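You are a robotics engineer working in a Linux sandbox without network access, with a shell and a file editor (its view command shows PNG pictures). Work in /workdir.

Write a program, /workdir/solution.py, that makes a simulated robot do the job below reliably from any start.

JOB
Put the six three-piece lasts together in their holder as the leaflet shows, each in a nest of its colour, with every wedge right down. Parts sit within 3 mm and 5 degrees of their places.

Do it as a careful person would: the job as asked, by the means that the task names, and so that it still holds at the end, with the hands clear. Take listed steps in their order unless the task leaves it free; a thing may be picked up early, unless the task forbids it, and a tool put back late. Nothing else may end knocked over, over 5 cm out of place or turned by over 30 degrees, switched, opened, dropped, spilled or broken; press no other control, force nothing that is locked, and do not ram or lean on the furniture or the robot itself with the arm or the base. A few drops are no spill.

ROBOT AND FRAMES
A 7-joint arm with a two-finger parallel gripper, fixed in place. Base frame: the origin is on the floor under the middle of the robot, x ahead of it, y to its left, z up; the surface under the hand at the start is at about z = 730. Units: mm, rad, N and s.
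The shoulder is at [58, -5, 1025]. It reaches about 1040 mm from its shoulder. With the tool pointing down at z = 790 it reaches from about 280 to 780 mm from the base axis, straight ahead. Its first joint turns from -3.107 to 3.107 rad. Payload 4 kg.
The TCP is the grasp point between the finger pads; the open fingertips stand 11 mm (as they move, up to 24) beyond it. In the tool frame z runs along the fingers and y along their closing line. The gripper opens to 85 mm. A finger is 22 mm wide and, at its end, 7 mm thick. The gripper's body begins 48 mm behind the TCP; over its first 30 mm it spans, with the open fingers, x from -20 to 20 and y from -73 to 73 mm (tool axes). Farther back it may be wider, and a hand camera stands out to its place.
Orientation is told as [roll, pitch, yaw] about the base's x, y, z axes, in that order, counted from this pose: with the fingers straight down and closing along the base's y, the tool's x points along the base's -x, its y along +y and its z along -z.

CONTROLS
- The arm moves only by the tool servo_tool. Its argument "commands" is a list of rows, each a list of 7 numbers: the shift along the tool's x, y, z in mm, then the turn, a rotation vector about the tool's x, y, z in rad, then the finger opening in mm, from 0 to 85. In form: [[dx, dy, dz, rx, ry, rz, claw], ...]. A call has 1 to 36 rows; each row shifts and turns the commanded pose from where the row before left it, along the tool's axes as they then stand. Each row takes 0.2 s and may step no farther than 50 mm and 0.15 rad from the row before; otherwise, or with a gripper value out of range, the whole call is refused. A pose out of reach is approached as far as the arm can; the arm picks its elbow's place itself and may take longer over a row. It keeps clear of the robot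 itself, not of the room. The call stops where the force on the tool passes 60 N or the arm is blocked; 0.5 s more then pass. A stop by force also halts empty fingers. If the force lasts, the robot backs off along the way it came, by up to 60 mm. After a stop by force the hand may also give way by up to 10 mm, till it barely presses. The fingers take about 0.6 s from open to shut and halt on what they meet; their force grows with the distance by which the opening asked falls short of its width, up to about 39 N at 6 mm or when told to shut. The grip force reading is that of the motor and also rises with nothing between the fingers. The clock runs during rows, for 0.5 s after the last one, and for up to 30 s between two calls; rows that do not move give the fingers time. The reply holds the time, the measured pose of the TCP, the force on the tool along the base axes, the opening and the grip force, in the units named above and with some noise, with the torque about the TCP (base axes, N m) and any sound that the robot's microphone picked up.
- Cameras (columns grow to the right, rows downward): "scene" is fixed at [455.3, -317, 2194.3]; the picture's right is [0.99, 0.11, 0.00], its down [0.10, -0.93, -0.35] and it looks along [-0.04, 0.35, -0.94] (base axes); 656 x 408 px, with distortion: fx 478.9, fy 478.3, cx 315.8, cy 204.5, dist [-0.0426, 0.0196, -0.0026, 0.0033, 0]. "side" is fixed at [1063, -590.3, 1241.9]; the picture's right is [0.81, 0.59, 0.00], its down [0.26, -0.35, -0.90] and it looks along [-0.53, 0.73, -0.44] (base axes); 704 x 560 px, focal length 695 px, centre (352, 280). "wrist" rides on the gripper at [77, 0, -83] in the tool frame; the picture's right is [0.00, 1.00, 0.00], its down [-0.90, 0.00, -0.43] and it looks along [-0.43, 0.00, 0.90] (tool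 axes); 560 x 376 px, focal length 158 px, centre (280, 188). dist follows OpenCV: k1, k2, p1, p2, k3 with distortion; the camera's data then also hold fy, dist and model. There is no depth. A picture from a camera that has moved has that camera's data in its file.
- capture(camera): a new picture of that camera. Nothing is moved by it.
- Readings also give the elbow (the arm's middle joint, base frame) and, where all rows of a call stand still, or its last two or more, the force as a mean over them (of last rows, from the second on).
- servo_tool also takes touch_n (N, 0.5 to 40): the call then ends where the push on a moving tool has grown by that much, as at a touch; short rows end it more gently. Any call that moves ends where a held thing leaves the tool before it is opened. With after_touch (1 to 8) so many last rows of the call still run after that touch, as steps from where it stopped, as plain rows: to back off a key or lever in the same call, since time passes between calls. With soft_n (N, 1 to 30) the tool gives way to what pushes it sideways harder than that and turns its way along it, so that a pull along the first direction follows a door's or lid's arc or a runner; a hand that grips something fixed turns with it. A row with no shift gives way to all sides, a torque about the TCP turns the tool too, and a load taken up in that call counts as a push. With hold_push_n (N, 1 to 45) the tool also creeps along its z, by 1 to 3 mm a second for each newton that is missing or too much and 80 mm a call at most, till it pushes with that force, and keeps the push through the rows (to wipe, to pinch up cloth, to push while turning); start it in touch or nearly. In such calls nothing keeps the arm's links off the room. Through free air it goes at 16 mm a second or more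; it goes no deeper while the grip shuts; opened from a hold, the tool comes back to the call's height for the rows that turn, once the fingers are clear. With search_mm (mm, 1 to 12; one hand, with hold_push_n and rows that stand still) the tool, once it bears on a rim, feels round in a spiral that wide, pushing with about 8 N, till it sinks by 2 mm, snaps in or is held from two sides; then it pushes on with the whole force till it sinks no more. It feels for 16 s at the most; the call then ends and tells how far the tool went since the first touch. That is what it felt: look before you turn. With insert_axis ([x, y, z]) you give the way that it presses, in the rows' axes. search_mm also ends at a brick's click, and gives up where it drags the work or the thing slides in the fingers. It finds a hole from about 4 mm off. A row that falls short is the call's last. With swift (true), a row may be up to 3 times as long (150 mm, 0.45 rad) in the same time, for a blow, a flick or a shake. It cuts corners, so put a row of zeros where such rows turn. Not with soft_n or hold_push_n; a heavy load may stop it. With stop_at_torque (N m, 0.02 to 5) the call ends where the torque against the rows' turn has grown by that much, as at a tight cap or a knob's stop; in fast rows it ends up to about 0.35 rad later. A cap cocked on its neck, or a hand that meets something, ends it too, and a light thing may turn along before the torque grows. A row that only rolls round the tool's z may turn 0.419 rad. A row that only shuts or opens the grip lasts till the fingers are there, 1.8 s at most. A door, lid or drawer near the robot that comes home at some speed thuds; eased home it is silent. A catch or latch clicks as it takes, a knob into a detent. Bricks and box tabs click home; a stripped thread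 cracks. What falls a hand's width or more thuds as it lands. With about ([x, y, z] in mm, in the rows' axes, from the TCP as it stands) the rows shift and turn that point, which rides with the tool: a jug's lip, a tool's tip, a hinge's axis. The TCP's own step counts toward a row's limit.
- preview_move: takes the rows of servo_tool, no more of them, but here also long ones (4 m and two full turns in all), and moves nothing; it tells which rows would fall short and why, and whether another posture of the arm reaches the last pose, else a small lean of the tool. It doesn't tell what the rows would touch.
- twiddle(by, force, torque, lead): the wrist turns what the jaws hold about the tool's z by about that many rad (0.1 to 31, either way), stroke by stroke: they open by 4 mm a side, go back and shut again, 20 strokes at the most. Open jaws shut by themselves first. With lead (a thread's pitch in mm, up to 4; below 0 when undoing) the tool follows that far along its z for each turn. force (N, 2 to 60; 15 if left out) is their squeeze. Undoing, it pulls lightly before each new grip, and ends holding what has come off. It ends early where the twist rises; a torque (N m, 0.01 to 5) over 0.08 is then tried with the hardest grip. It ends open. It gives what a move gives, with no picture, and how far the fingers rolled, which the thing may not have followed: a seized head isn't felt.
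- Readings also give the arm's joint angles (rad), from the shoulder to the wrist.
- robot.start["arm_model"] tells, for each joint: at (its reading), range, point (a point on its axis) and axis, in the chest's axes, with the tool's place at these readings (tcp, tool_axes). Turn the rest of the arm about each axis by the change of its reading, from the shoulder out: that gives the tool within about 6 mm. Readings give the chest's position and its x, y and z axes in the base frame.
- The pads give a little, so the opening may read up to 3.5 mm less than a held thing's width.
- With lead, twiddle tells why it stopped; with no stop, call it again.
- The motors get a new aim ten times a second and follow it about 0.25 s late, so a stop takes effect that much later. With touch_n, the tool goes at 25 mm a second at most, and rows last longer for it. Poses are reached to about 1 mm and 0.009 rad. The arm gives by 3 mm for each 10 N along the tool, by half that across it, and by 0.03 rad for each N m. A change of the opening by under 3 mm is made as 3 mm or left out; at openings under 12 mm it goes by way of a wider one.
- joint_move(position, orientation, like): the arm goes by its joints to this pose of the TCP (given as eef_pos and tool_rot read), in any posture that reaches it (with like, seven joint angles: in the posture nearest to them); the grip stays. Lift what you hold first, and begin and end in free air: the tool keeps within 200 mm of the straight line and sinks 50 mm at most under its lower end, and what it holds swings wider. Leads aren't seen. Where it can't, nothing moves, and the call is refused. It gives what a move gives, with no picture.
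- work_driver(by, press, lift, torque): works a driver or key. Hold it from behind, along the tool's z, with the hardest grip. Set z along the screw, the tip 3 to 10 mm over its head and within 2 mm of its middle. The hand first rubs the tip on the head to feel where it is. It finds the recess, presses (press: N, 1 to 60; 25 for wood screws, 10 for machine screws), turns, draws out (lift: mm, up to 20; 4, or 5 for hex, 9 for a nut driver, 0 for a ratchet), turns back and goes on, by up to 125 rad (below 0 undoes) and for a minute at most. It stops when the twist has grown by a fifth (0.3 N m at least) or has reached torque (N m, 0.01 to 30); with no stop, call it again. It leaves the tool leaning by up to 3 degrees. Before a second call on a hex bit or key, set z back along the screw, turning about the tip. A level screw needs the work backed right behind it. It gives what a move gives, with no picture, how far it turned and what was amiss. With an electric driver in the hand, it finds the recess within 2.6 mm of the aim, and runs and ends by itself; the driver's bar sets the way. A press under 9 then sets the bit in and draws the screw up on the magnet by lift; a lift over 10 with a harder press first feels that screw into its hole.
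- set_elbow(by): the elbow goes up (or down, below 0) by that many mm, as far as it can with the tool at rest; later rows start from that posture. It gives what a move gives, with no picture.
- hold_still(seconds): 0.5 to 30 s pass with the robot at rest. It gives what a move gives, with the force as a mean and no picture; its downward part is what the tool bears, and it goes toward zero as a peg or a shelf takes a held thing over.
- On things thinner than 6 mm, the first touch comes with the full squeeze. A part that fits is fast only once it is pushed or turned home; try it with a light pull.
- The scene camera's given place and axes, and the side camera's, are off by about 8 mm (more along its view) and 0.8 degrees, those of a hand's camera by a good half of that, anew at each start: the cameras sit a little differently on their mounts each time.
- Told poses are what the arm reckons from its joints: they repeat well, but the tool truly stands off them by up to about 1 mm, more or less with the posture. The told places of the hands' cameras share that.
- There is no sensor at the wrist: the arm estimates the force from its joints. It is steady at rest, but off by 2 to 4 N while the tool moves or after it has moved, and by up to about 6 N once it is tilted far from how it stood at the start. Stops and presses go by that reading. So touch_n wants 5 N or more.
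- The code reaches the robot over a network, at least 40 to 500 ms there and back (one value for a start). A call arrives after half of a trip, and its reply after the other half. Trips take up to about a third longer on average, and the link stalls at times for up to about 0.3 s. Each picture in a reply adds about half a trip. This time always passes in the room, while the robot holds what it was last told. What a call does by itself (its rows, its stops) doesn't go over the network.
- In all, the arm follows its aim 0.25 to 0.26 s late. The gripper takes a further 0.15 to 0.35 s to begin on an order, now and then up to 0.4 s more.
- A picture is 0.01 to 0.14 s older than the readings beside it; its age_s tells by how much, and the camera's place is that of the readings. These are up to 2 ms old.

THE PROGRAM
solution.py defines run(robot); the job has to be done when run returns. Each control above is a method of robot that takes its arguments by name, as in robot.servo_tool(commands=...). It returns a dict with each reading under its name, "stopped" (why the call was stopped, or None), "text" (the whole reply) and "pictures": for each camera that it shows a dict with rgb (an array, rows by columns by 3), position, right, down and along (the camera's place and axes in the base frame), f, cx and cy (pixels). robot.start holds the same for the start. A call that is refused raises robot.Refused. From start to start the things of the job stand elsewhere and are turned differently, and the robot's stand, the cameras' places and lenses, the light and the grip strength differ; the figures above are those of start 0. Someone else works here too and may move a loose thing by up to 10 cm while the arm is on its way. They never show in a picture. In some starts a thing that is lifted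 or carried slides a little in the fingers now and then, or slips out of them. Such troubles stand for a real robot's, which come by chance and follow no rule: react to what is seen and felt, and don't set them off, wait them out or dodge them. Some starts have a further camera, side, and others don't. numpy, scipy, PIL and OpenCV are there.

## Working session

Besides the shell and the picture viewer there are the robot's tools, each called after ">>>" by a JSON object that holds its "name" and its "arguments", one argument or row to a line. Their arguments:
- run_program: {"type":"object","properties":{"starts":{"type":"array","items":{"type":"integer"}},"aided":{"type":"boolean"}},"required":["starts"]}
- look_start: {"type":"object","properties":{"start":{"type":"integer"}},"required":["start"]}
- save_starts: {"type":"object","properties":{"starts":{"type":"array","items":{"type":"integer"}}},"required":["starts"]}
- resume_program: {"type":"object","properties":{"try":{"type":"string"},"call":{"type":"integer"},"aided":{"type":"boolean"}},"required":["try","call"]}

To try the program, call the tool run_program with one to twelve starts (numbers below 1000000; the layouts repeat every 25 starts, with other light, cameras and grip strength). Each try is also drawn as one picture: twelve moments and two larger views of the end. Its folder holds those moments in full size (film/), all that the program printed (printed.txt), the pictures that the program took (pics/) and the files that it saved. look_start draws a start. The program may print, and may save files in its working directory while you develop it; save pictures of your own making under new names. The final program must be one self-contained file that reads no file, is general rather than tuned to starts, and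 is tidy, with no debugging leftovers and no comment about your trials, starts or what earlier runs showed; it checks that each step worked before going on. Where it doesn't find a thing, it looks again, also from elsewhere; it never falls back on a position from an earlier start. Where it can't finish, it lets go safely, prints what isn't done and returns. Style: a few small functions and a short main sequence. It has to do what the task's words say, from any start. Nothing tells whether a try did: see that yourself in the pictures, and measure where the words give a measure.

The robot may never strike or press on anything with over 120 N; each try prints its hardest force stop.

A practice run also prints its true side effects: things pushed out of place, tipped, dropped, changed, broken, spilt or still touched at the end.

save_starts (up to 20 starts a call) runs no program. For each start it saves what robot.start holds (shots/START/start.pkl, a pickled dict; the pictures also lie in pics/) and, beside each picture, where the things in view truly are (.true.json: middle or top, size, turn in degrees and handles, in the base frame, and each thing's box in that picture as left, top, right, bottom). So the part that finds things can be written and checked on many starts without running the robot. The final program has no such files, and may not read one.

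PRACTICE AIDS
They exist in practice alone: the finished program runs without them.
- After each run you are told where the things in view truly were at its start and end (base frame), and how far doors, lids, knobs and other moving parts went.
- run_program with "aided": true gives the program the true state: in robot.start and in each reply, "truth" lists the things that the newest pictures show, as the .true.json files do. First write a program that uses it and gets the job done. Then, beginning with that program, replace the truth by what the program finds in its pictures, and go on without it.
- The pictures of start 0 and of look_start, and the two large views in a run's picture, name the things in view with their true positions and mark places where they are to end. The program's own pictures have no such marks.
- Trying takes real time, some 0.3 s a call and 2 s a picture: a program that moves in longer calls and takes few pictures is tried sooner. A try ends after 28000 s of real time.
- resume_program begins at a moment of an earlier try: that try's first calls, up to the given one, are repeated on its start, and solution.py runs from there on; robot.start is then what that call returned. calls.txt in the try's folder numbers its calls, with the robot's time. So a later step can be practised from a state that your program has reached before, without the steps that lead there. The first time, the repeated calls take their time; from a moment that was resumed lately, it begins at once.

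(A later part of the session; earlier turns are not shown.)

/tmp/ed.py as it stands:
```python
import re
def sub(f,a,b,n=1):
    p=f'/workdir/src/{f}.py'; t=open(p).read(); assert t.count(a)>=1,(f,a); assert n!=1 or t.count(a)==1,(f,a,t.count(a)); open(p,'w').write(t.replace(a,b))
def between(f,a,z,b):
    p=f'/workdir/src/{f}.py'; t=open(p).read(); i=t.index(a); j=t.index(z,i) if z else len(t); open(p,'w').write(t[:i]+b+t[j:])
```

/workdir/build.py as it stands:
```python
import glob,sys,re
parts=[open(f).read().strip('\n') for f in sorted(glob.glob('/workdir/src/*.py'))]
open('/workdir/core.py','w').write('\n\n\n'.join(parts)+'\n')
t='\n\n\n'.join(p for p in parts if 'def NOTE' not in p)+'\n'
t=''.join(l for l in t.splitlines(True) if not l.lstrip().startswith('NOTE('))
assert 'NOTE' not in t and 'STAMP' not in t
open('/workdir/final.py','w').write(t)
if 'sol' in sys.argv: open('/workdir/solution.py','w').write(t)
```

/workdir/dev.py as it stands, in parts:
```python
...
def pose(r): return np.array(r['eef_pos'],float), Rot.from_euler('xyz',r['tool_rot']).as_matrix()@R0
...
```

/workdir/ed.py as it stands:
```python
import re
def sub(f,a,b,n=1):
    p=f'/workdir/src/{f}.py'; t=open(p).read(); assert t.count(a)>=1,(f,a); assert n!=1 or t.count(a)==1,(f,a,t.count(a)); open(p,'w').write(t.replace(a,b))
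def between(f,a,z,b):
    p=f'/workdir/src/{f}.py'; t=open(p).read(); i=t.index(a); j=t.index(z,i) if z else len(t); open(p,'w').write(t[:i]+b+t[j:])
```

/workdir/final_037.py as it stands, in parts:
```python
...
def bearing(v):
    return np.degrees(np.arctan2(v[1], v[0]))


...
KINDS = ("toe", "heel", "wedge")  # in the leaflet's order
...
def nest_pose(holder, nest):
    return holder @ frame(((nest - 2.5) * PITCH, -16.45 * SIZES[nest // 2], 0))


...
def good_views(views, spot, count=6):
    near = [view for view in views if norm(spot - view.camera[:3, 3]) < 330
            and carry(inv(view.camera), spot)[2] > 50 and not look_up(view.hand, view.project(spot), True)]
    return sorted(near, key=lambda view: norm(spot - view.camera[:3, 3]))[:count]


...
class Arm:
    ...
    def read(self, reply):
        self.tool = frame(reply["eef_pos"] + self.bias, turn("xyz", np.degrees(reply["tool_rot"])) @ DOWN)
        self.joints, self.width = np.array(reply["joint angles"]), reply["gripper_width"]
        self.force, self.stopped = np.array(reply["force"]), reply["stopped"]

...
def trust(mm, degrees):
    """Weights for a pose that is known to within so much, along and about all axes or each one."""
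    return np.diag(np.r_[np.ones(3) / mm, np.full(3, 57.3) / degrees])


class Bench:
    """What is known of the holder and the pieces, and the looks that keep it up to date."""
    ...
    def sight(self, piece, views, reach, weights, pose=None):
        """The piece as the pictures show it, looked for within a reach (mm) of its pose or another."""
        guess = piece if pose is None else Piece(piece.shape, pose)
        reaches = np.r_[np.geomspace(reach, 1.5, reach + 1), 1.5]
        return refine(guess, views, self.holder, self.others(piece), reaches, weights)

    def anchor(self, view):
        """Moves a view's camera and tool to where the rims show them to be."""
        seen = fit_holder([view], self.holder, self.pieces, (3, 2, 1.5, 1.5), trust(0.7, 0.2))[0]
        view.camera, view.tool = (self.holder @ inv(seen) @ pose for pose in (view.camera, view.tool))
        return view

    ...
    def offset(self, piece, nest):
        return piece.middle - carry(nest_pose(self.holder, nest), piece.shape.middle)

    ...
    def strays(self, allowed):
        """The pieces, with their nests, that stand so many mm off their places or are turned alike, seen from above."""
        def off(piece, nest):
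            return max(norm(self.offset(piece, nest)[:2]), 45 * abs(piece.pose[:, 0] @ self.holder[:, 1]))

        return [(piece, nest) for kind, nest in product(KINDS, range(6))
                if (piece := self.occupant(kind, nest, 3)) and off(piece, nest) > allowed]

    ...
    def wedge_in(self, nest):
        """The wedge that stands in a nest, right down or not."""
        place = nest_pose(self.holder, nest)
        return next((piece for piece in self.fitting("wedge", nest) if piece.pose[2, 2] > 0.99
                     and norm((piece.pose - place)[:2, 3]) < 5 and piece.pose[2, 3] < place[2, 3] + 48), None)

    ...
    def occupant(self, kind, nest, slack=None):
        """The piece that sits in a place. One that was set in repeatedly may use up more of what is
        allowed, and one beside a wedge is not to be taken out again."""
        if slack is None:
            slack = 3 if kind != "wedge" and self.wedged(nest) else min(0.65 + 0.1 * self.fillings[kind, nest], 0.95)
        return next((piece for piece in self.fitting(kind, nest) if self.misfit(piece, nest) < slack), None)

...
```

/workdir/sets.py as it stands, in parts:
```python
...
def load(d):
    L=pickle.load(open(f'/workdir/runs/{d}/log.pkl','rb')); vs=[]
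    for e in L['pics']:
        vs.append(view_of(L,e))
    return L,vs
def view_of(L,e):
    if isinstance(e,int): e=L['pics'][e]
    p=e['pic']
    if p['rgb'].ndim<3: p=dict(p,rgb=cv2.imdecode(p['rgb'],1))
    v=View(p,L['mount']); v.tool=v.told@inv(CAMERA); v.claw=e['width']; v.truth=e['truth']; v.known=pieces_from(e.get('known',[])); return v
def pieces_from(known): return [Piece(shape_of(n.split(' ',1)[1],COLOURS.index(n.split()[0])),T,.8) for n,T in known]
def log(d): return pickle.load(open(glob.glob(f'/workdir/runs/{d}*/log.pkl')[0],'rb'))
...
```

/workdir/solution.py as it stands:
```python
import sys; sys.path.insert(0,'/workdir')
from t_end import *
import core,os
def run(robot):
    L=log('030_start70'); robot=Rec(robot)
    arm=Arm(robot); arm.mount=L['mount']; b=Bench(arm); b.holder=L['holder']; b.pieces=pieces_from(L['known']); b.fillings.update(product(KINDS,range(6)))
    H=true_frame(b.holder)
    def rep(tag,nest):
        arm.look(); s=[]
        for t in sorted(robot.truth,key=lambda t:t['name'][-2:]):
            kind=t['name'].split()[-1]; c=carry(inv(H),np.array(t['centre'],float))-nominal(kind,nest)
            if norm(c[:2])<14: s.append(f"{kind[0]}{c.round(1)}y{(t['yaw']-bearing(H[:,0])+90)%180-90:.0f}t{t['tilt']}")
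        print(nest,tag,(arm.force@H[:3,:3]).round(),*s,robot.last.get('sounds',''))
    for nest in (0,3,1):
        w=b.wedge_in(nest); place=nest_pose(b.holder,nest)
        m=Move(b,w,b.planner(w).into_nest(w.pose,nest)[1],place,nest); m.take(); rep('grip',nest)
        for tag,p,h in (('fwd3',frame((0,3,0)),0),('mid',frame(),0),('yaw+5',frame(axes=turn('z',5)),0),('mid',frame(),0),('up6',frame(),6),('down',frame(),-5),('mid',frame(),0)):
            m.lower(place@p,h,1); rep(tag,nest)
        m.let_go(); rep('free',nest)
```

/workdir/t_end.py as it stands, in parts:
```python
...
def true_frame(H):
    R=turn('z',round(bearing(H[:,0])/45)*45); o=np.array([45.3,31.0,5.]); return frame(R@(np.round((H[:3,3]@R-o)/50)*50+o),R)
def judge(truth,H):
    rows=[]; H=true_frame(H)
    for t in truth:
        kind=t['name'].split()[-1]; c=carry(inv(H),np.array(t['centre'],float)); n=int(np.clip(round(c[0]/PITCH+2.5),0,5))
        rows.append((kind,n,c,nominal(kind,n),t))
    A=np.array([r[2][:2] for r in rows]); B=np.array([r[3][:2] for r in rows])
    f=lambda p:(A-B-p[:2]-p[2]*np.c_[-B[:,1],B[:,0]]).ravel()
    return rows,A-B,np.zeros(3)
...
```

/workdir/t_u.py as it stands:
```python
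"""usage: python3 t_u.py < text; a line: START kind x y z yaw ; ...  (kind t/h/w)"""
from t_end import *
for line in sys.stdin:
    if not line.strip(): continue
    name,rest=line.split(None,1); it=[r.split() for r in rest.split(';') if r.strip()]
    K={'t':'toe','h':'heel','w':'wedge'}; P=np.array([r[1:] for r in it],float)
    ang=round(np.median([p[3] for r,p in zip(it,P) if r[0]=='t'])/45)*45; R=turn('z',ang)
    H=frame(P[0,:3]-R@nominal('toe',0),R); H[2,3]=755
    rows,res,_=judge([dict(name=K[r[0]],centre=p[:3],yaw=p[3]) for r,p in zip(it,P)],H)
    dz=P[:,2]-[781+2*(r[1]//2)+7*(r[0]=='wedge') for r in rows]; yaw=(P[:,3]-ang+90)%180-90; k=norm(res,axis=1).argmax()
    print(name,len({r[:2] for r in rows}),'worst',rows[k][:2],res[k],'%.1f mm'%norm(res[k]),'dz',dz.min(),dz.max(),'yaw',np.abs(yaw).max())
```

```bash
cd /workdir && cp final_037.py solution.py; export OMP_NUM_THREADS=1 OPENBLAS_NUM_THREADS=1; cat > t_y2.py <<'E'
from t_end import *
rows=[]
for d in sorted(sum([glob.glob(f'runs/{p}*') for p in sys.argv[1:]],[])):
    if 'All six' not in open(d+'/printed.txt').read(): continue
    L=pickle.load(open(d+'/log.pkl','rb')); H=L['holder']; T=true_frame(H); tags=[e['tag'] for e in L['pics']]
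    ends=[k for k in range(10,len(tags)+1) if set(tags[k-10:k])=={'look_at'} and (k==len(tags) or tags[k]!='look_at') and tags[k-11]!='look_at']
    for n in ends:
        b=Bench(None); b.holder=H; b.pieces=pieces_from(L['pics'][n-1]['known'])
        if not all(b.wedge_in(i) for i in range(6)): continue
        b.fillings.update(product(KINDS,range(6))); tr={}
        for k in range(n-10,n):
            r_,res,_=judge(L['pics'][k]['truth'],H)
            for r,x in zip(r_,res): tr[r[:2]]=(*x,(r[4]['yaw']-bearing(T[:,0])+90)%180-90)
        views=[b.anchor(view_of(L,k)) for k in range(n-10,n)]
        for nest in range(6):
            place=nest_pose(H,nest); row=[]
            for kind in KINDS:
                p=b.occupant(kind,nest,3)
                if p is None or (kind,nest) not in tr: row.append([np.nan]*9); continue
                sh=good_views(views,p.middle); w=trust((3,3,5),(.4,.4,2)) if kind=='wedge' else trust((3,3,.5),(.5,.5,5))
                s=b.sight(p,sh,4,w,place); s2=b.sight(p,sh,3,w,s.pose)
                row.append([*tr[kind,nest],*[v for q in (s,s2) for v in (*(b.offset(q,nest)@H[:3,:3])[:2],(bearing(q.pose[:,0]@H)+90)%180-90)]])
            rows.append((d[5:],n,nest,np.array(row)))
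pickle.dump(rows,open('y2.pkl','wb'))
E
time python3 t_y2.py 023 026 027 030 036; python3 - <<'E'
import pickle,numpy as np
np.set_printoptions(precision=1,suppress=True,linewidth=200)
rows=pickle.load(open('y2.pkl','rb')); A=np.array([r[3] for r in rows]); print(A.shape)
for i,k in enumerate(('toe','heel','wedge')):
    a=A[:,i]; a=a[~np.isnan(a[:,0])]
    for o in (3,6):
        print(k,len(a),'err mean',(a[:,o:o+3]-a[:,:3]).mean(0),'sd',(a[:,o:o+3]-a[:,:3]).std(0).round(2).tolist(),'slopes',[round(np.polyfit(a[:,j],a[:,o+j],1)[0],2) for j in range(3)],'n yaw>',[(t,int((abs(a[:,o+2])>t).sum())) for t in (1.8,2,2.2,2.5,2.75)])
d=A[:,0]-A[:,1]; d=d[~np.isnan(d[:,0])]; print('toe-heel yaw err',(d[:,5]-d[:,2]).std(),[(t,int((abs(d[:,5])>t).sum())) for t in (2,2.5,3,3.5)])
for r in rows:
    a=r[3]
    if np.nanmax(abs(a[:2,[2,5]]))>2.1 or abs(a[0,2]-a[1,2])>2.5: print(r[:3],'true',a[:,2],'est',a[:,5],a[:,8])
E
```

```text
(228, 3, 9)
toe 228 err mean [ 0.2  0.5 -0. ] sd [0.57, 0.34, 0.68] slopes [np.float64(0.52), np.float64(0.82), np.float64(0.8)] n yaw> [(1.8, 9), (2, 4), (2.2, 3), (2.5, 2), (2.75, 0)]
toe 228 err mean [0.2 0.5 0. ] sd [0.59, 0.36, 0.81] slopes [np.float64(0.51), np.float64(0.83), np.float64(0.79)] n yaw> [(1.8, 14), (2, 7), (2.2, 5), (2.5, 4), (2.75, 2)]
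heel 190 err mean [ 0.3 -0.1  0.3] sd [0.47, 0.38, 0.82] slopes [np.float64(0.86), np.float64(0.87), np.float64(0.75)] n yaw> [(1.8, 25), (2, 13), (2.2, 11), (2.5, 9), (2.75, 7)]
heel 190 err mean [ 0.3 -0.1  0.4] sd [0.5, 0.38, 0.97] slopes [np.float64(0.88), np.float64(0.87), np.float64(0.82)] n yaw> [(1.8, 31), (2, 29), (2.2, 18), (2.5, 15), (2.75, 13)]
wedge 190 err mean [0.2 0.4 0.2] sd [0.49, 0.42, 0.94] slopes [np.float64(0.73), np.float64(0.77), np.float64(0.25)] n yaw> [(1.8, 5), (2, 2), (2.2, 2), (2.5, 0), (2.75, 0)]
wedge 190 err mean [0.2 0.4 0.4] sd [0.53, 0.43, 1.17] slopes [np.float64(0.73), np.float64(0.78), np.float64(0.37)] n yaw> [(1.8, 26), (2, 20), (2.2, 16), (2.5, 7), (2.75, 5)]
toe-heel yaw err 1.1467724762400062 [(2, 35), (2.5, 17), (3, 9), (3.5, 6)]
('023_start30', 193, 3) true [ 2. -2. -3.] est [ 2.6 -2.9  0.8] [ 2.7 -3.3  1.4]
('023_start48', 172, 4) true [1. 3. 3.] est [0.9 3.6 1.3] [1.  3.7 2.3]
('026_start52', 181, 0) true [-2.  1.  1.] est [-1.7  3.  -0.1] [-1.6  3.3 -0.3]
('026_start61', 194, 3) true [ 1. -2. -2.] est [ 1.5 -1.8 -0.5] [ 1.4 -2.1 -0.6]
('027_start57', 178, 1) true [1. 1. 1.] est [ 0.1 -2.7  0.7] [ 0.2 -3.6  1.2]
('027_start64', 195, 1) true [ 1. -0. -0.] est [-0.8  2.3  0.2] [-0.7  2.9  0.2]
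('027_start64', 195, 3) true [2. 3. 3.] est [1.7 3.  1.6] [2.  3.2 3.1]
('030_start66', 159, 0) true [ 0. -1.  0.] est [2.6 0.4 0.3] [4.6 0.9 0.6]
('030_start68', 192, 1) true [1. 1. 1.] est [-0.1  2.8  0.4] [0.3 3.1 0.6]
('030_start70', 203, 0) true [ 1. -5.  0.] est [ 1.2 -3.5 -0.3] [ 1.2 -4.  -0.5]
('030_start70', 203, 3) true [ 1. -1.  3.] est [2.4 0.3 1.5] [ 2.8 -0.4  2.7]
('030_start70', 219, 0) true [ 1. -5.  0.] est [ 0.7 -3.  -1.2] [ 0.4 -3.3 -1.9]
('030_start71', 188, 0) true [0. 2. 2.] est [0.  2.2 0.4] [0.4 3.3 0.6]
('030_start71', 204, 0) true [0. 2. 2.] est [-1.   2.5  0.3] [-0.8  3.5  0.4]
('036_start235', 205, 5) true [ 0. -3.  0.] est [-0.2 -2.   0.2] [-0.2 -2.2  0.3]
('036_start72', 176, 1) true [0. 0. 0.] est [-1.3  2.3 -0.6] [-1.2  2.8 -0.7]
('036_start74', 169, 3) true [-1.  2. -1.] est [-0.7  1.3  0.3] [-0.5  1.5  0.7]
real	1m44.662s
user	1m43.059s
sys	0m1.245s
```

```bash
cd /workdir && python3 - <<'E'
from ed import *
between('60_bench','    def strays(self, allowed):','        return [(piece, nest) for kind, nest in product(KINDS','''    def strays(self, allowed):
        """The pieces, with their nests, that stand so many mm off their places, seen from above.
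        A turn counts by how far it moves a point 52 mm out."""
        def off(piece, nest):
            return max(norm(self.offset(piece, nest)[:2]), 52 * abs(piece.pose[:, 0] @ self.holder[:, 1]))

''')
E
python3 build.py sol; diff final_037.py solution.py; md5sum solution.py; sed -n '/moving a piece/,$p' solution.py | sed -n '1,400p'
```

```text
1234c1234,1235
<         """The pieces, with their nests, that stand so many mm off their places or are turned alike, seen from above."""
---
>         """The pieces, with their nests, that stand so many mm off their places, seen from above.
>         A turn counts by how far it moves a point 52 mm out."""
1236c1237
<             return max(norm(self.offset(piece, nest)[:2]), 45 * abs(piece.pose[:, 0] @ self.holder[:, 1]))
---
>             return max(norm(self.offset(piece, nest)[:2]), 52 * abs(piece.pose[:, 0] @ self.holder[:, 1]))
996cfb0b40646f4c43a3952375d4c168  solution.py
# ---------------------------------------------------------------- moving a piece

class Move:
    """Takes one piece by a grasp and sets it down at a target, checking each step."""

    def __init__(self, bench, piece, grasp, target, nest=None):
        self.bench, self.arm, self.piece, self.grasp = bench, bench.arm, piece, grasp
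        self.origin, self.target, self.nest = piece.pose, target, nest
        self.held = None  # the piece's pose in the tool's frame
        self.drift = np.eye(4)  # the motion from what the rims show to what the arm reckons
        self.wary = bench.failures[piece.shape] < 3  # if looking again does not clear things up, the hand feels its way

    def run(self):
        try:
            self.take()
            if self.nest is not None and self.piece.shape.kind == "wedge":
                self.push_home(self.target if self.piece is self.bench.wedge_in(self.nest) else self.let_in())
                self.let_go()
            else:
                self.set_down()
                self.let_go()
                self.confirm()
            if self.nest is not None:
                self.bench.fillings[self.piece.shape.kind, self.nest] += 1
                self.bench.failures[self.piece.shape] = 0
        except (Trouble, self.arm.robot.Refused) as trouble:
            print(f"The {self.piece.shape.name} was not moved as planned: {trouble}.")
            self.bench.failures[self.piece.shape] += 1
            self.recover()

    def take(self):
        arm, piece, grasp = self.arm, self.piece, self.grasp
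        tool, arm.claw = piece.pose @ grasp.tool, grasp.opening
        rise = piece.outer[:, 2].max() + 22 - lowest(tool, grasp.opening)
        if not arm.travel(backed_off(tool, rise)):
            raise Trouble("the way to it was blocked")
        view = arm.look()
        seen = self.bench.sight(piece, [view], 4, trust(0.8, 0.5))
        doubtful = seen.match < 0.4 or self.bench.stranger(view, piece.middle)
        if seen.match < 0.25 or norm(seen.middle - piece.middle) > 4 or (self.wary and doubtful):
            raise Trouble("things are not where they were")
        self.origin, tool = seen.pose, seen.pose @ grasp.tool
        arm.move(backed_off(tool, rise - 8))
        if not arm.move(tool, 10, touch_n=12):
            raise Trouble("the fingers met something")
        arm.grip(0)
        self.held = inv(arm.tool) @ seen.pose
        self.held[1, 3] = inv(grasp.tool)[1, 3]
        if not -8 < arm.width - grasp.width < 4:
            self.let_go()
            raise Trouble("the grip missed")

    def check_grip(self):
        if self.arm.width < 0.6 * self.grasp.width:
            raise Trouble("it slipped")

    def check_hold(self, view):
        """Finds how the piece now sits in the fingers."""
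        self.check_grip()
        guess = Piece(self.piece.shape, view.tool @ self.held)
        seen = self.bench.sight(self.piece, [view], 6, trust(1.5, 2), guess.pose)
        if seen.match < 0.6:
            poses = (view.tool @ frame((x, 0, z), turn("y", angle)) @ self.held
                     for x, z, angle in product((-7, 0, 7), (0, 7, 14), (-24, -12, 0, 12, 24)))
            slid = max((self.bench.sight(self.piece, [view], 6, trust(3, 4), pose) for pose in poses), key=match_of)
            seen = slid if slid.match > seen.match + 0.07 else seen
        if seen.match < 0.45:
            raise Trouble("it sits askew in the fingers")
        self.held, self.piece.pose = inv(view.tool) @ seen.pose, seen.pose

    def tool_for(self, pose, height=0):
        return self.drift @ raised(pose, height) @ inv(self.held)

    def carry_to(self, pose, height):
        """Carries the piece to a height over a pose, and takes a look there."""
        arrived = self.arm.travel(self.tool_for(pose, height), carry(self.held, self.piece.shape.outer))
        self.piece.pose = self.arm.tool @ self.held
        self.check_grip()
        if not arrived:
            raise Trouble("the way was blocked")
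        return self.arm.look()

    def bring(self, height):
        """Brings the piece to a height over its target."""
        self.arm.move(raised(self.arm.aim, 35), 12)
        self.check_hold(self.arm.look())
        view = self.carry_to(self.target, CLEAR_Z - self.target[2, 3])
        self.check_hold(view)
        if self.wary and self.bench.stranger(view, self.target[:3, 3]):
            raise Trouble("something is in its way")
        view = self.carry_to(self.target, height) if self.target[2, 3] + height < CLEAR_Z else view
        told = view.tool
        self.check_hold(self.bench.anchor(view))
        self.drift = told @ inv(view.tool)

    def lower(self, pose, height, step, **options):
        """Lowers the piece toward a height over a pose. Gives the height that it has reached."""
        self.arm.move(self.tool_for(pose, height), step, **options)
        self.piece.pose = inv(self.drift) @ self.arm.tool @ self.held
        self.check_grip()
        return self.piece.pose[2, 3] - pose[2, 3]

    def set_down(self):
        """Sets a toe a little ahead and a heel a little back, so that the wedge binds only when it is nearly down.
        Beside a wedge, they are only slid into place."""
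        seat = self.target @ frame((0, 0.9 if self.piece.shape.kind == "toe" else -0.5, 0))
        if self.piece in self.bench.wedged_pieces():
            self.lower(seat, 0, 0.5)
        else:
            self.bring(22)
            self.arm.move(self.tool_for(seat, 7), 8)
            self.lower(seat, -3, 1.2, touch_n=6)
        self.piece.pose = self.target

    def let_in(self):
        """Lets the wedge's tongues into the grooves of the toe and the heel. Gives the pose at which it is home."""
        top = HEIGHT * SIZES[self.piece.shape.colour]
        toe, heel = self.bench.mates(self.nest)
        between = glide(toe.pose, heel.pose, 2)[0]
        home = frame((*between[:2, 3], self.target[2, 3]), turn("z", bearing(between[:, 0])))
        self.bring(top + 14)
        self.arm.move(self.tool_for(home, top + 4), 6)
        if self.lower(home, top - 16, 1.5, touch_n=10) > top - 6:
            self.arm.move(self.tool_for(home, top + 14), 4)
            raise Trouble("it missed the grooves")
        return home

    def push_home(self, home):
        """Pushes the wedge, which fits snugly, harder and harder till it is down and sinks no more.
        What the arm gives way sideways is made up for. Easing off, it draws the wedge to the middle of the nest."""
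        aim, height = home, (self.piece.pose - home)[2, 3]
        for goal in np.r_[np.arange(height - 8, 0, -8), np.arange(-4, -50, -4)]:
            before, height = height, self.lower(aim, goal, 4)
            aim = frame((self.tool_for(home) - self.arm.tool)[:3, 3] * [0.7, 0.7, 0]) @ aim
            if (goal < -10 and height < 2 and before - height < 0.5) or self.arm.force[2] > 42:
                break
        self.lower(self.target @ frame((0, 0.5, 0)), height - 0.5, 5)
        self.piece.pose = raised(self.target, height * (height > 1))

    def let_go(self):
        self.held, opening = None, max(self.grasp.opening, self.arm.width + 8)
        self.arm.grip(min(self.arm.width + 14, opening) if standing(self.origin) else opening)
        self.arm.move(backed_off(self.arm.aim, 55), 15)

    def confirm(self):
        """Checks that the piece stands where it was set down. One that was turned over is looked for afresh."""
        if not standing(self.origin):
            self.bench.forget(self.piece)
            self.bench.inspect(self.piece.middle)
            return
        view = self.bench.anchor(self.arm.look())
        seen = self.bench.sight(self.piece, [view], 3, trust((2, 2, 0.3), (0.5, 0.5, 3)))
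        if seen.match < 0.4:
            raise Trouble("it is not seen where it was set down")
        self.piece.pose = seen.pose

    def recover(self):
        """Puts back what is still held, which may now hang lower, and takes stock wherever the piece may be."""
        spots, again = [self.piece.middle], self.bench.failures[self.piece.shape] % 2 == 0
        if self.held is not None and self.arm.width > 5:
            back, load = self.tool_for(self.origin, -5), carry(self.held, self.piece.shape.outer)
            if norm((back - self.arm.aim)[:2, 3]) > 5:
                self.arm.travel(raised(back, 60), np.r_[load, load + [0, 0, 45]])
            self.arm.move(back, 2, touch_n=6)
            self.piece.pose = self.arm.tool @ self.held
            spots.insert(0, self.piece.middle)
            self.let_go()
        elif self.held is not None or (again and self.piece not in self.bench.wedged_pieces()):
            self.bench.forget(self.piece)
        for spot in spots:
            self.bench.inspect(spot)


# ---------------------------------------------------------------- the job

def next_move(bench, kinds):
    """The best move toward filling the next places: straight in, by way of a free spot, or making room."""
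    vacancies, loose = bench.vacancies(kinds), bench.loose()
    kind = vacancies[0][0]
    blockers = {nest: bench.blockers(kind, nest) for nest in range(6) if (kind, nest) in vacancies}
    wanted = [(piece, nest) for nest in blockers for piece in bench.fitting(kind, nest) if piece in loose]
    ready = [(piece, nest) for piece, nest in wanted if set(blockers[nest]) <= {piece}]
    ways = [(*way, piece, nest) for piece, nest in ready if (way := bench.planner(piece).into_nest(piece.pose, nest))]
    if ways:
        _, grasp, piece, nest = min(ways, key=lambda way: way[0] + 2 * bench.failures[way[2].shape])
        return Move(bench, piece, grasp, nest_pose(bench.holder, nest), nest)
    neighbours = sorted(((norm(other.middle - piece.middle), other) for piece, _ in ready for other in loose
                         if other is not piece), key=lambda pair: pair[0])
    in_the_way = sorted(sum(blockers.values(), []), key=lambda piece: -piece.outer[:, 2].max())
    in_the_way += [other for distance, other in neighbours if distance < 140]
    for piece, nest in ready + [(piece, None) for piece in dict.fromkeys(in_the_way)]:
        way = bench.planner(piece).via_free_spot(nest)
        if way:
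            return Move(bench, piece, *way)
    return None


def fill(bench, kinds):
    """Moves pieces till a look over the holder shows all those of some kinds in their places."""
    searches = 0
    for _ in range(45):
        if not bench.vacancies(kinds):
            bench.review()
            if not bench.vacancies(kinds):
                return
        move = None if FULL_SET - bench.counts() and searches == 0 else next_move(bench, kinds)
        if move:
            move.run()
        elif searches < 4:
            searches += 1
            bench.survey(shift=35 * (-1) ** searches)
        else:
            raise Trouble("a piece cannot be found or taken")
    raise Trouble("too many moves have failed")


def true_up(bench):
    """Slides back the pieces that the wedging has pushed nearly as far as is allowed."""
    for allowed in (2.2, 2.5, 2.8):
        strays = bench.strays(allowed)
        if not strays:
            return
        for piece, nest in strays:
            way = piece in bench.pieces and bench.planner(piece).into_nest(piece.pose, nest)
            if way:
                Move(bench, piece, way[1], nest_pose(bench.holder, nest), nest).run()
        fill(bench, KINDS)
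    if bench.strays(3):
        raise Trouble("a piece stays off its place")


def run(robot):
    bench = Bench(Arm(robot))
    try:
        bench.arm.unwind()
        bench.survey(of_holder=bench.find_holder())
        for count in (1, 2, 3):
            fill(bench, KINDS[:count])
        true_up(bench)
        print("All six lasts are in their nests.")
    except (Trouble, robot.Refused) as trouble:
        places = bench.vacancies(KINDS) + [(piece.shape.kind, nest) for piece, nest in bench.strays(3)]
        undone = [f"{shape_for(kind, nest).name} in nest {nest + 1}" for kind, nest in dict.fromkeys(places)]
        print(f"Stopped, as {trouble}. Not done: {', '.join(undone)}.")
    bench.arm.travel(within_reach(raised(bench.arm.aim, 80)))
```

>>> {"name": "run_program", "arguments": {
  "starts": [306,307,308,309,310,311]
}}

```text
start 306: the program ran to its end; ended at 933 s after 501 calls; force stops 0; side effects: none; picture: runs/039_start306/film.png
truly, at the start (base frame, mm): left last toe middle [90.0, 552.0, 760.0], turned 25.0 degrees; last heel middle [987.0, 48.0, 756.0], turned -69.0 degrees; last wedge middle [530.0, 219.0, 772.0], turned -45.0 degrees; right last toe middle [831.0, 181.0, 765.0], turned -47.0 degrees; last heel middle [262.0, 602.0, 765.0], turned 89.0 degrees; last wedge middle [375.0, 396.0, 772.0], turned 86.0 degrees; left last toe middle [780.0, -47.0, 767.0], turned -114.0 degrees; last heel middle [268.0, 352.0, 767.0], turned 98.0 degrees; last wedge middle [389.0, 257.0, 774.0], turned -6.0 degrees; right last toe middle [229.0, 450.0, 767.0], turned -52.0 degrees; last heel middle [563.0, 39.0, 767.0], turned -175.0 degrees; last wedge middle [552.0, 149.0, 774.0], turned 69.0 degrees; left last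 toe middle [706.0, 24.0, 769.0], turned -79.0 degrees; last heel middle [194.0, 738.0, 760.0], turned -139.0 degrees; last wedge middle [460.0, 198.0, 776.0], turned -41.0 degrees; right last toe middle [396.0, 638.0, 769.0], turned -42.0 degrees
truly, at the end (base frame, mm): left last toe middle [457.0, 544.0, 781.0], turned -45.0 degrees; last heel middle [409.0, 497.0, 781.0], turned -45.0 degrees; last wedge middle [428.0, 516.0, 788.0], turned -45.0 degrees; right last toe middle [514.0, 486.0, 781.0], turned -44.0 degrees; last heel middle [468.0, 438.0, 781.0], turned -45.0 degrees; last wedge middle [486.0, 457.0, 788.0], turned 135.0 degrees; left last toe middle [576.0, 428.0, 783.0], turned -45.0 degrees; last heel middle [525.0, 377.0, 783.0], turned -45.0 degrees; last wedge middle [545.0, 397.0, 790.0], turned -45.0 degrees; right last toe middle [633.0, 369.0, 783.0], turned -45.0 degrees; last heel middle [583.0, 318.0, 783.0], turned -45.0 degrees; last wedge middle [603.0, 338.0, 790.0], turned 135.0 degrees; left last toe middle [695.0, 312.0, 785.0], turned -46.0 degrees; last heel middle [640.0, 259.0, 785.0], turned -46.0 degrees; last wedge middle [720.0, 221.0, 792.0], turned -45.0 degrees; right last toe middle [752.0, 255.0, 785.0], turned -45.0 degrees
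All six lasts are in their nests.

start 307: the program ran to its end; ended at 1106 s after 566 calls; force stops 0; side effects: none; picture: runs/039_start307/film.png
truly, at the start (base frame, mm): left last toe middle [558.0, 565.0, 761.0], turned -46.0 degrees; last heel middle [471.0, -194.0, 765.0], turned 104.0 degrees; last wedge middle [430.0, 30.0, 772.0], turned -90.0 degrees; right last toe middle [421.0, -318.0, 765.0], turned -141.0 degrees; last heel middle [350.0, 517.0, 765.0], turned 105.0 degrees; last wedge middle [394.0, 298.0, 772.0], turned -34.0 degrees; left last toe middle [532.0, -378.0, 758.0], turned 26.0 degrees; last heel middle [344.0, 385.0, 767.0], turned -110.0 degrees; last wedge middle [365.0, 145.0, 774.0], turned -95.0 degrees; right last toe middle [427.0, 411.0, 767.0], turned -38.0 degrees; last heel middle [362.0, -33.0, 767.0], turned -125.0 degrees; last wedge middle [421.0, -99.0, 774.0], turned -78.0 degrees; left last toe middle [657.0, -415.0, 760.0], turned -112.0 degrees; last heel middle [442.0, 621.0, 760.0], turned 111.0 degrees; last wedge middle [334.0, 49.0, 776.0], turned -123.0 degrees; right last toe middle [631.0, 421.0, 769.0], turned -87.0 degrees
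truly, at the end (base frame, mm): left last toe middle [608.0, 312.0, 781.0], turned -91.0 degrees; last heel middle [540.0, 229.0, 781.0], turned -89.0 degrees; last wedge middle [567.0, 230.0, 788.0], turned -90.0 degrees; right last toe middle [608.0, 230.0, 781.0], turned -90.0 degrees; last heel middle [541.0, 313.0, 781.0], turned -91.0 degrees; last wedge middle [568.0, 312.0, 788.0], turned -91.0 degrees; left last toe middle [609.0, 146.0, 783.0], turned -89.0 degrees; last heel middle [536.0, 146.0, 783.0], turned -89.0 degrees; last wedge middle [566.0, 63.0, 790.0], turned -89.0 degrees; right last toe middle [610.0, 64.0, 783.0], turned -89.0 degrees; last heel middle [537.0, 63.0, 783.0], turned -89.0 degrees; last wedge middle [564.0, 146.0, 790.0], turned -89.0 degrees; left last toe middle [611.0, -20.0, 785.0], turned -89.0 degrees; last heel middle [534.0, -20.0, 785.0], turned -89.0 degrees; last wedge middle [564.0, -19.0, 792.0], turned -89.0 degrees; right last toe middle [612.0, -102.0, 785.0], turned -90.0 degrees
The yellow right toe was not moved as planned: things are not where they were.
The green heel was not moved as planned: it is not seen where it was set down.
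The green wedge was not moved as planned: it slipped.
All six lasts are in their nests.

start 308: the program ran to its end; ended at 865 s after 554 calls; force stops 0; side effects: none; picture: runs/039_start308/film.png
truly, at the start (base frame, mm): left last toe middle [330.0, 648.0, 761.0], turned -161.0 degrees; last heel middle [782.0, -42.0, 765.0], turned -151.0 degrees; last wedge middle [598.0, 177.0, 772.0], turned -89.0 degrees; right last toe middle [850.0, 8.0, 765.0], turned -149.0 degrees; last heel middle [197.0, 434.0, 765.0], turned -75.0 degrees; last wedge middle [414.0, 307.0, 772.0], turned -107.0 degrees; left last toe middle [1036.0, -23.0, 758.0], turned -51.0 degrees; last heel middle [294.0, 309.0, 767.0], turned -29.0 degrees; last wedge middle [474.0, 184.0, 774.0], turned -50.0 degrees; right last toe middle [299.0, 522.0, 767.0], turned 9.0 degrees; last heel middle [619.0, -17.0, 767.0], turned 16.0 degrees; last wedge middle [608.0, 76.0, 774.0], turned -144.0 degrees; left last toe middle [904.0, -161.0, 760.0], turned 152.0 degrees; last heel middle [242.0, 617.0, 760.0], turned -50.0 degrees; last wedge middle [491.0, 116.0, 776.0], turned 150.0 degrees; right last toe middle [451.0, 543.0, 769.0], turned -49.0 degrees
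truly, at the end (base frame, mm): left last toe middle [528.0, 473.0, 781.0], turned -45.0 degrees; last heel middle [481.0, 426.0, 781.0], turned -45.0 degrees; last wedge middle [499.0, 445.0, 788.0], turned -45.0 degrees; right last toe middle [585.0, 416.0, 781.0], turned -45.0 degrees; last heel middle [538.0, 367.0, 781.0], turned -45.0 degrees; last wedge middle [557.0, 386.0, 788.0], turned -45.0 degrees; left last toe middle [646.0, 357.0, 783.0], turned -45.0 degrees; last heel middle [653.0, 248.0, 783.0], turned -45.0 degrees; last wedge middle [615.0, 327.0, 790.0], turned -45.0 degrees; right last toe middle [704.0, 300.0, 783.0], turned -44.0 degrees; last heel middle [594.0, 306.0, 783.0], turned -44.0 degrees; last wedge middle [674.0, 269.0, 790.0], turned -44.0 degrees; left last toe middle [763.0, 240.0, 785.0], turned -44.0 degrees; last heel middle [709.0, 186.0, 785.0], turned -44.0 degrees; last wedge middle [731.0, 208.0, 792.0], turned 135.0 degrees; right last toe middle [823.0, 184.0, 785.0], turned -43.0 degrees
All six lasts are in their nests.

start 309: the program ran to its end; ended at 1131 s after 652 calls; force stops 0; side effects: none; picture: runs/039_start309/film.png
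truly, at the start (base frame, mm): left last toe middle [141.0, 661.0, 756.0], turned -127.0 degrees; last heel middle [736.0, -91.0, 765.0], turned -131.0 degrees; last wedge middle [507.0, 168.0, 772.0], turned 48.0 degrees; right last toe middle [811.0, -13.0, 765.0], turned -143.0 degrees; last heel middle [268.0, 627.0, 765.0], turned -138.0 degrees; last wedge middle [308.0, 371.0, 772.0], turned 149.0 degrees; left last toe middle [779.0, 102.0, 767.0], turned 25.0 degrees; last heel middle [219.0, 328.0, 767.0], turned 5.0 degrees; last wedge middle [368.0, 188.0, 774.0], turned -105.0 degrees; right last toe middle [227.0, 484.0, 767.0], turned -160.0 degrees; last heel middle [558.0, 16.0, 767.0], turned 117.0 degrees; last wedge middle [548.0, 131.0, 774.0], turned -48.0 degrees; left last toe middle [921.0, 1.0, 760.0], turned -34.0 degrees; last heel middle [221.0, 739.0, 760.0], turned 148.0 degrees; last wedge middle [424.0, 163.0, 776.0], turned -41.0 degrees; right last toe middle [361.0, 603.0, 769.0], turned -42.0 degrees
truly, at the end (base frame, mm): left last toe middle [421.0, 508.0, 781.0], turned -45.0 degrees; last heel middle [373.0, 460.0, 781.0], turned -45.0 degrees; last wedge middle [450.0, 421.0, 788.0], turned 136.0 degrees; right last toe middle [479.0, 451.0, 781.0], turned -44.0 degrees; last heel middle [432.0, 401.0, 781.0], turned -44.0 degrees; last wedge middle [392.0, 480.0, 788.0], turned 136.0 degrees; left last toe middle [541.0, 392.0, 783.0], turned -44.0 degrees; last heel middle [547.0, 283.0, 783.0], turned -45.0 degrees; last wedge middle [567.0, 304.0, 790.0], turned -45.0 degrees; right last toe middle [597.0, 334.0, 783.0], turned -45.0 degrees; last heel middle [490.0, 342.0, 783.0], turned -44.0 degrees; last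 wedge middle [510.0, 362.0, 790.0], turned -44.0 degrees; left last toe middle [660.0, 276.0, 785.0], turned -46.0 degrees; last heel middle [603.0, 222.0, 785.0], turned -46.0 degrees; last wedge middle [684.0, 185.0, 792.0], turned -45.0 degrees; right last toe middle [717.0, 218.0, 785.0], turned -45.0 degrees
The green right toe was not moved as planned: it slipped.
The yellow heel was not moved as planned: it slipped.
The yellow wedge was not moved as planned: it slipped.
All six lasts are in their nests.

start 310: the program ran to its end; ended at 1107 s after 646 calls; force stops 0; side effects: none; picture: runs/039_start310/film.png
truly, at the start (base frame, mm): left last toe middle [44.0, 529.0, 756.0], turned 134.0 degrees; last heel middle [835.0, -54.0, 756.0], turned 130.0 degrees; last wedge middle [495.0, 184.0, 772.0], turned -45.0 degrees; right last toe middle [793.0, -146.0, 756.0], turned -73.0 degrees; last heel middle [165.0, 491.0, 765.0], turned 1.0 degrees; last wedge middle [304.0, 345.0, 772.0], turned 19.0 degrees; left last toe middle [916.0, 12.0, 758.0], turned 139.0 degrees; last heel middle [221.0, 387.0, 767.0], turned 177.0 degrees; last wedge middle [368.0, 219.0, 774.0], turned -50.0 degrees; right last toe middle [247.0, 658.0, 767.0], turned 75.0 degrees; last heel middle [738.0, -196.0, 748.0], turned 54.0 degrees; last wedge middle [517.0, 111.0, 774.0], turned -45.0 degrees; left last toe middle [620.0, -35.0, 769.0], turned 113.0 degrees; last heel middle [201.0, 581.0, 769.0], turned 47.0 degrees; last wedge middle [424.0, 163.0, 776.0], turned -41.0 degrees; right last toe middle [265.0, 525.0, 769.0], turned -158.0 degrees
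truly, at the end (base frame, mm): left last toe middle [421.0, 509.0, 781.0], turned -46.0 degrees; last heel middle [432.0, 402.0, 781.0], turned -46.0 degrees; last wedge middle [391.0, 480.0, 788.0], turned -43.0 degrees; right last toe middle [479.0, 451.0, 781.0], turned -43.0 degrees; last heel middle [372.0, 461.0, 781.0], turned -43.0 degrees; last wedge middle [452.0, 422.0, 788.0], turned -43.0 degrees; left last toe middle [540.0, 393.0, 783.0], turned -44.0 degrees; last heel middle [549.0, 284.0, 783.0], turned -44.0 degrees; last wedge middle [568.0, 304.0, 790.0], turned -44.0 degrees; right last toe middle [598.0, 335.0, 783.0], turned -44.0 degrees; last heel middle [489.0, 342.0, 783.0], turned -44.0 degrees; last wedge middle [509.0, 362.0, 790.0], turned -44.0 degrees; left last toe middle [660.0, 276.0, 785.0], turned -46.0 degrees; last heel middle [663.0, 163.0, 785.0], turned -45.0 degrees; last wedge middle [684.0, 185.0, 792.0], turned -45.0 degrees; right last toe middle [717.0, 219.0, 785.0], turned -44.0 degrees
The green left toe was not moved as planned: things are not where they were.
The yellow heel was not moved as planned: it slipped.
All six lasts are in their nests.

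start 311: the program ran to its end; ended at 1195 s after 649 calls; force stops 0; side effects: none; picture: runs/039_start311/film.png
truly, at the start (base frame, mm): left last toe middle [284.0, 677.0, 765.0], turned 53.0 degrees; last heel middle [769.0, -168.0, 756.0], turned 19.0 degrees; last wedge middle [484.0, 189.0, 772.0], turned 78.0 degrees; right last toe middle [794.0, 100.0, 765.0], turned 176.0 degrees; last heel middle [62.0, 476.0, 765.0], turned 30.0 degrees; last wedge middle [314.0, 378.0, 772.0], turned -100.0 degrees; left last toe middle [892.0, 39.0, 765.0], turned 17.0 degrees; last heel middle [266.0, 293.0, 767.0], turned -160.0 degrees; last wedge middle [368.0, 219.0, 774.0], turned -50.0 degrees; right last toe middle [274.0, 516.0, 767.0], turned -40.0 degrees; last heel middle [554.0, 7.0, 767.0], turned 49.0 degrees; last wedge middle [548.0, 131.0, 774.0], turned -48.0 degrees; left last toe middle [821.0, -40.0, 765.0], turned -32.0 degrees; last heel middle [162.0, 462.0, 769.0], turned -145.0 degrees; last wedge middle [424.0, 163.0, 776.0], turned -41.0 degrees; right last toe middle [201.0, 592.0, 769.0], turned 45.0 degrees
truly, at the end (base frame, mm): left last toe middle [422.0, 509.0, 781.0], turned -46.0 degrees; last heel middle [374.0, 461.0, 781.0], turned -45.0 degrees; last wedge middle [393.0, 480.0, 788.0], turned 135.0 degrees; right last toe middle [479.0, 451.0, 781.0], turned -45.0 degrees; last heel middle [431.0, 403.0, 781.0], turned -46.0 degrees; last wedge middle [451.0, 422.0, 788.0], turned -45.0 degrees; left last toe middle [540.0, 392.0, 783.0], turned -44.0 degrees; last heel middle [547.0, 283.0, 783.0], turned -44.0 degrees; last wedge middle [508.0, 361.0, 790.0], turned -44.0 degrees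; right last toe middle [596.0, 335.0, 783.0], turned -44.0 degrees; last heel middle [488.0, 341.0, 783.0], turned -44.0 degrees; last wedge middle [566.0, 303.0, 790.0], turned -44.0 degrees; left last toe middle [658.0, 276.0, 785.0], turned -44.0 degrees; last heel middle [604.0, 222.0, 785.0], turned -44.0 degrees; last wedge middle [625.0, 244.0, 792.0], turned -44.0 degrees; right last toe middle [716.0, 219.0, 785.0], turned -45.0 degrees
The blue right toe was not moved as planned: it slipped.
The blue heel was not moved as planned: it slipped.
The yellow heel was not moved as planned: it slipped.
The yellow heel was not moved as planned: the way was blocked.
All six lasts are in their nests.
```

```bash
cd /workdir; md5sum solution.py final.py; export OMP_NUM_THREADS=1 OPENBLAS_NUM_THREADS=1; cat > e2.txt <<'E'
306 t 457 544 781 -45;h 409 497 781 -45;w 428 516 788 -45;t 514 486 781 -44;h 468 438 781 -45;w 486 457 788 135;t 576 428 783 -45;h 525 377 783 -45;w 545 397 790 -45;t 633 369 783 -45;h 583 318 783 -45;w 603 338 790 135;t 695 312 785 -46;h 640 259 785 -46;w 720 221 792 -45;t 752 255 785 -45
307 t 608 312 781 -91;h 540 229 781 -89;w 567 230 788 -90;t 608 230 781 -90;h 541 313 781 -91;w 568 312 788 -91;t 609 146 783 -89;h 536 146 783 -89;w 566 63 790 -89;t 610 64 783 -89;h 537 63 783 -89;w 564 146 790 -89;t 611 -20 785 -89;h 534 -20 785 -89;w 564 -19 792 -89;t 612 -102 785 -90
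308 t 528 473 781 -45;h 481 426 781 -45;w 499 445 788 -45;t 585 416 781 -45;h 538 367 781 -45;w 557 386 788 -45;t 646 357 783 -45;h 653 248 783 -45;w 615 327 790 -45;t 704 300 783 -44;h 594 306 783 -44;w 674 269 790 -44;t 763 240 785 -44;h 709 186 785 -44;w 731 208 792 135;t 823 184 785 -43
309 t 421 508 781 -45;h 373 460 781 -45;w 450 421 788 136;t 479 451 781 -44;h 432 401 781 -44;w 392 480 788 136;t 541 392 783 -44;h 547 283 783 -45;w 567 304 790 -45;t 597 334 783 -45;h 490 342 783 -44;w 510 362 790 -44;t 660 276 785 -46;h 603 222 785 -46;w 684 185 792 -45;t 717 218 785 -45
310 t 421 509 781 -46;h 432 402 781 -46;w 391 480 788 -43;t 479 451 781 -43;h 372 461 781 -43;w 452 422 788 -43;t 540 393 783 -44;h 549 284 783 -44;w 568 304 790 -44;t 598 335 783 -44;h 489 342 783 -44;w 509 362 790 -44;t 660 276 785 -46;h 663 163 785 -45;w 684 185 792 -45;t 717 219 785 -44
311 t 422 509 781 -46;h 374 461 781 -45;w 393 480 788 135;t 479 451 781 -45;h 431 403 781 -46;w 451 422 788 -45;t 540 392 783 -44;h 547 283 783 -44;w 508 361 790 -44;t 596 335 783 -44;h 488 341 783 -44;w 566 303 790 -44;t 658 276 785 -44;h 604 222 785 -44;w 625 244 792 -44;t 716 219 785 -45
E
python3 t_u.py < e2.txt; cat e2.txt >> ends.txt; grep -n -v "servo_tool\|capture" runs/039_start311/calls.txt | head -20; cat runs/039_start311/printed.txt
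```

```text
996cfb0b40646f4c43a3952375d4c168  solution.py
996cfb0b40646f4c43a3952375d4c168  final.py
306 16 worst ('toe', 5) [-1.3   1.61] 2.1 mm dz 0.0 0.0 yaw 1.0
307 16 worst ('toe', 5) [-0.73  1.55] 1.7 mm dz 0.0 0.0 yaw 1.0
308 16 worst ('toe', 5) [-0.89  1.61] 1.8 mm dz 0.0 0.0 yaw 2.0
309 16 worst ('heel', 1) [ 1.35 -1.34] 1.9 mm dz 0.0 0.0 yaw 1.0
310 16 worst ('toe', 4) [1.06 1.41] 1.8 mm dz 0.0 0.0 yaw 2.0
311 16 worst ('toe', 3) [-1.91 -0.13] 1.9 mm dz 0.0 0.0 yaw 1.0
2:2 9.6 s joint_move
112:112 202.4 s hold_still
293:293 552.1 s hold_still
310:310 587.6 s hold_still
362:362 708.6 s joint_move
366:366 718.9 s joint_move
The blue right toe was not moved as planned: it slipped.
The blue heel was not moved as planned: it slipped.
The yellow heel was not moved as planned: it slipped.
The yellow heel was not moved as planned: the way was blocked.
All six lasts are in their nests.
```

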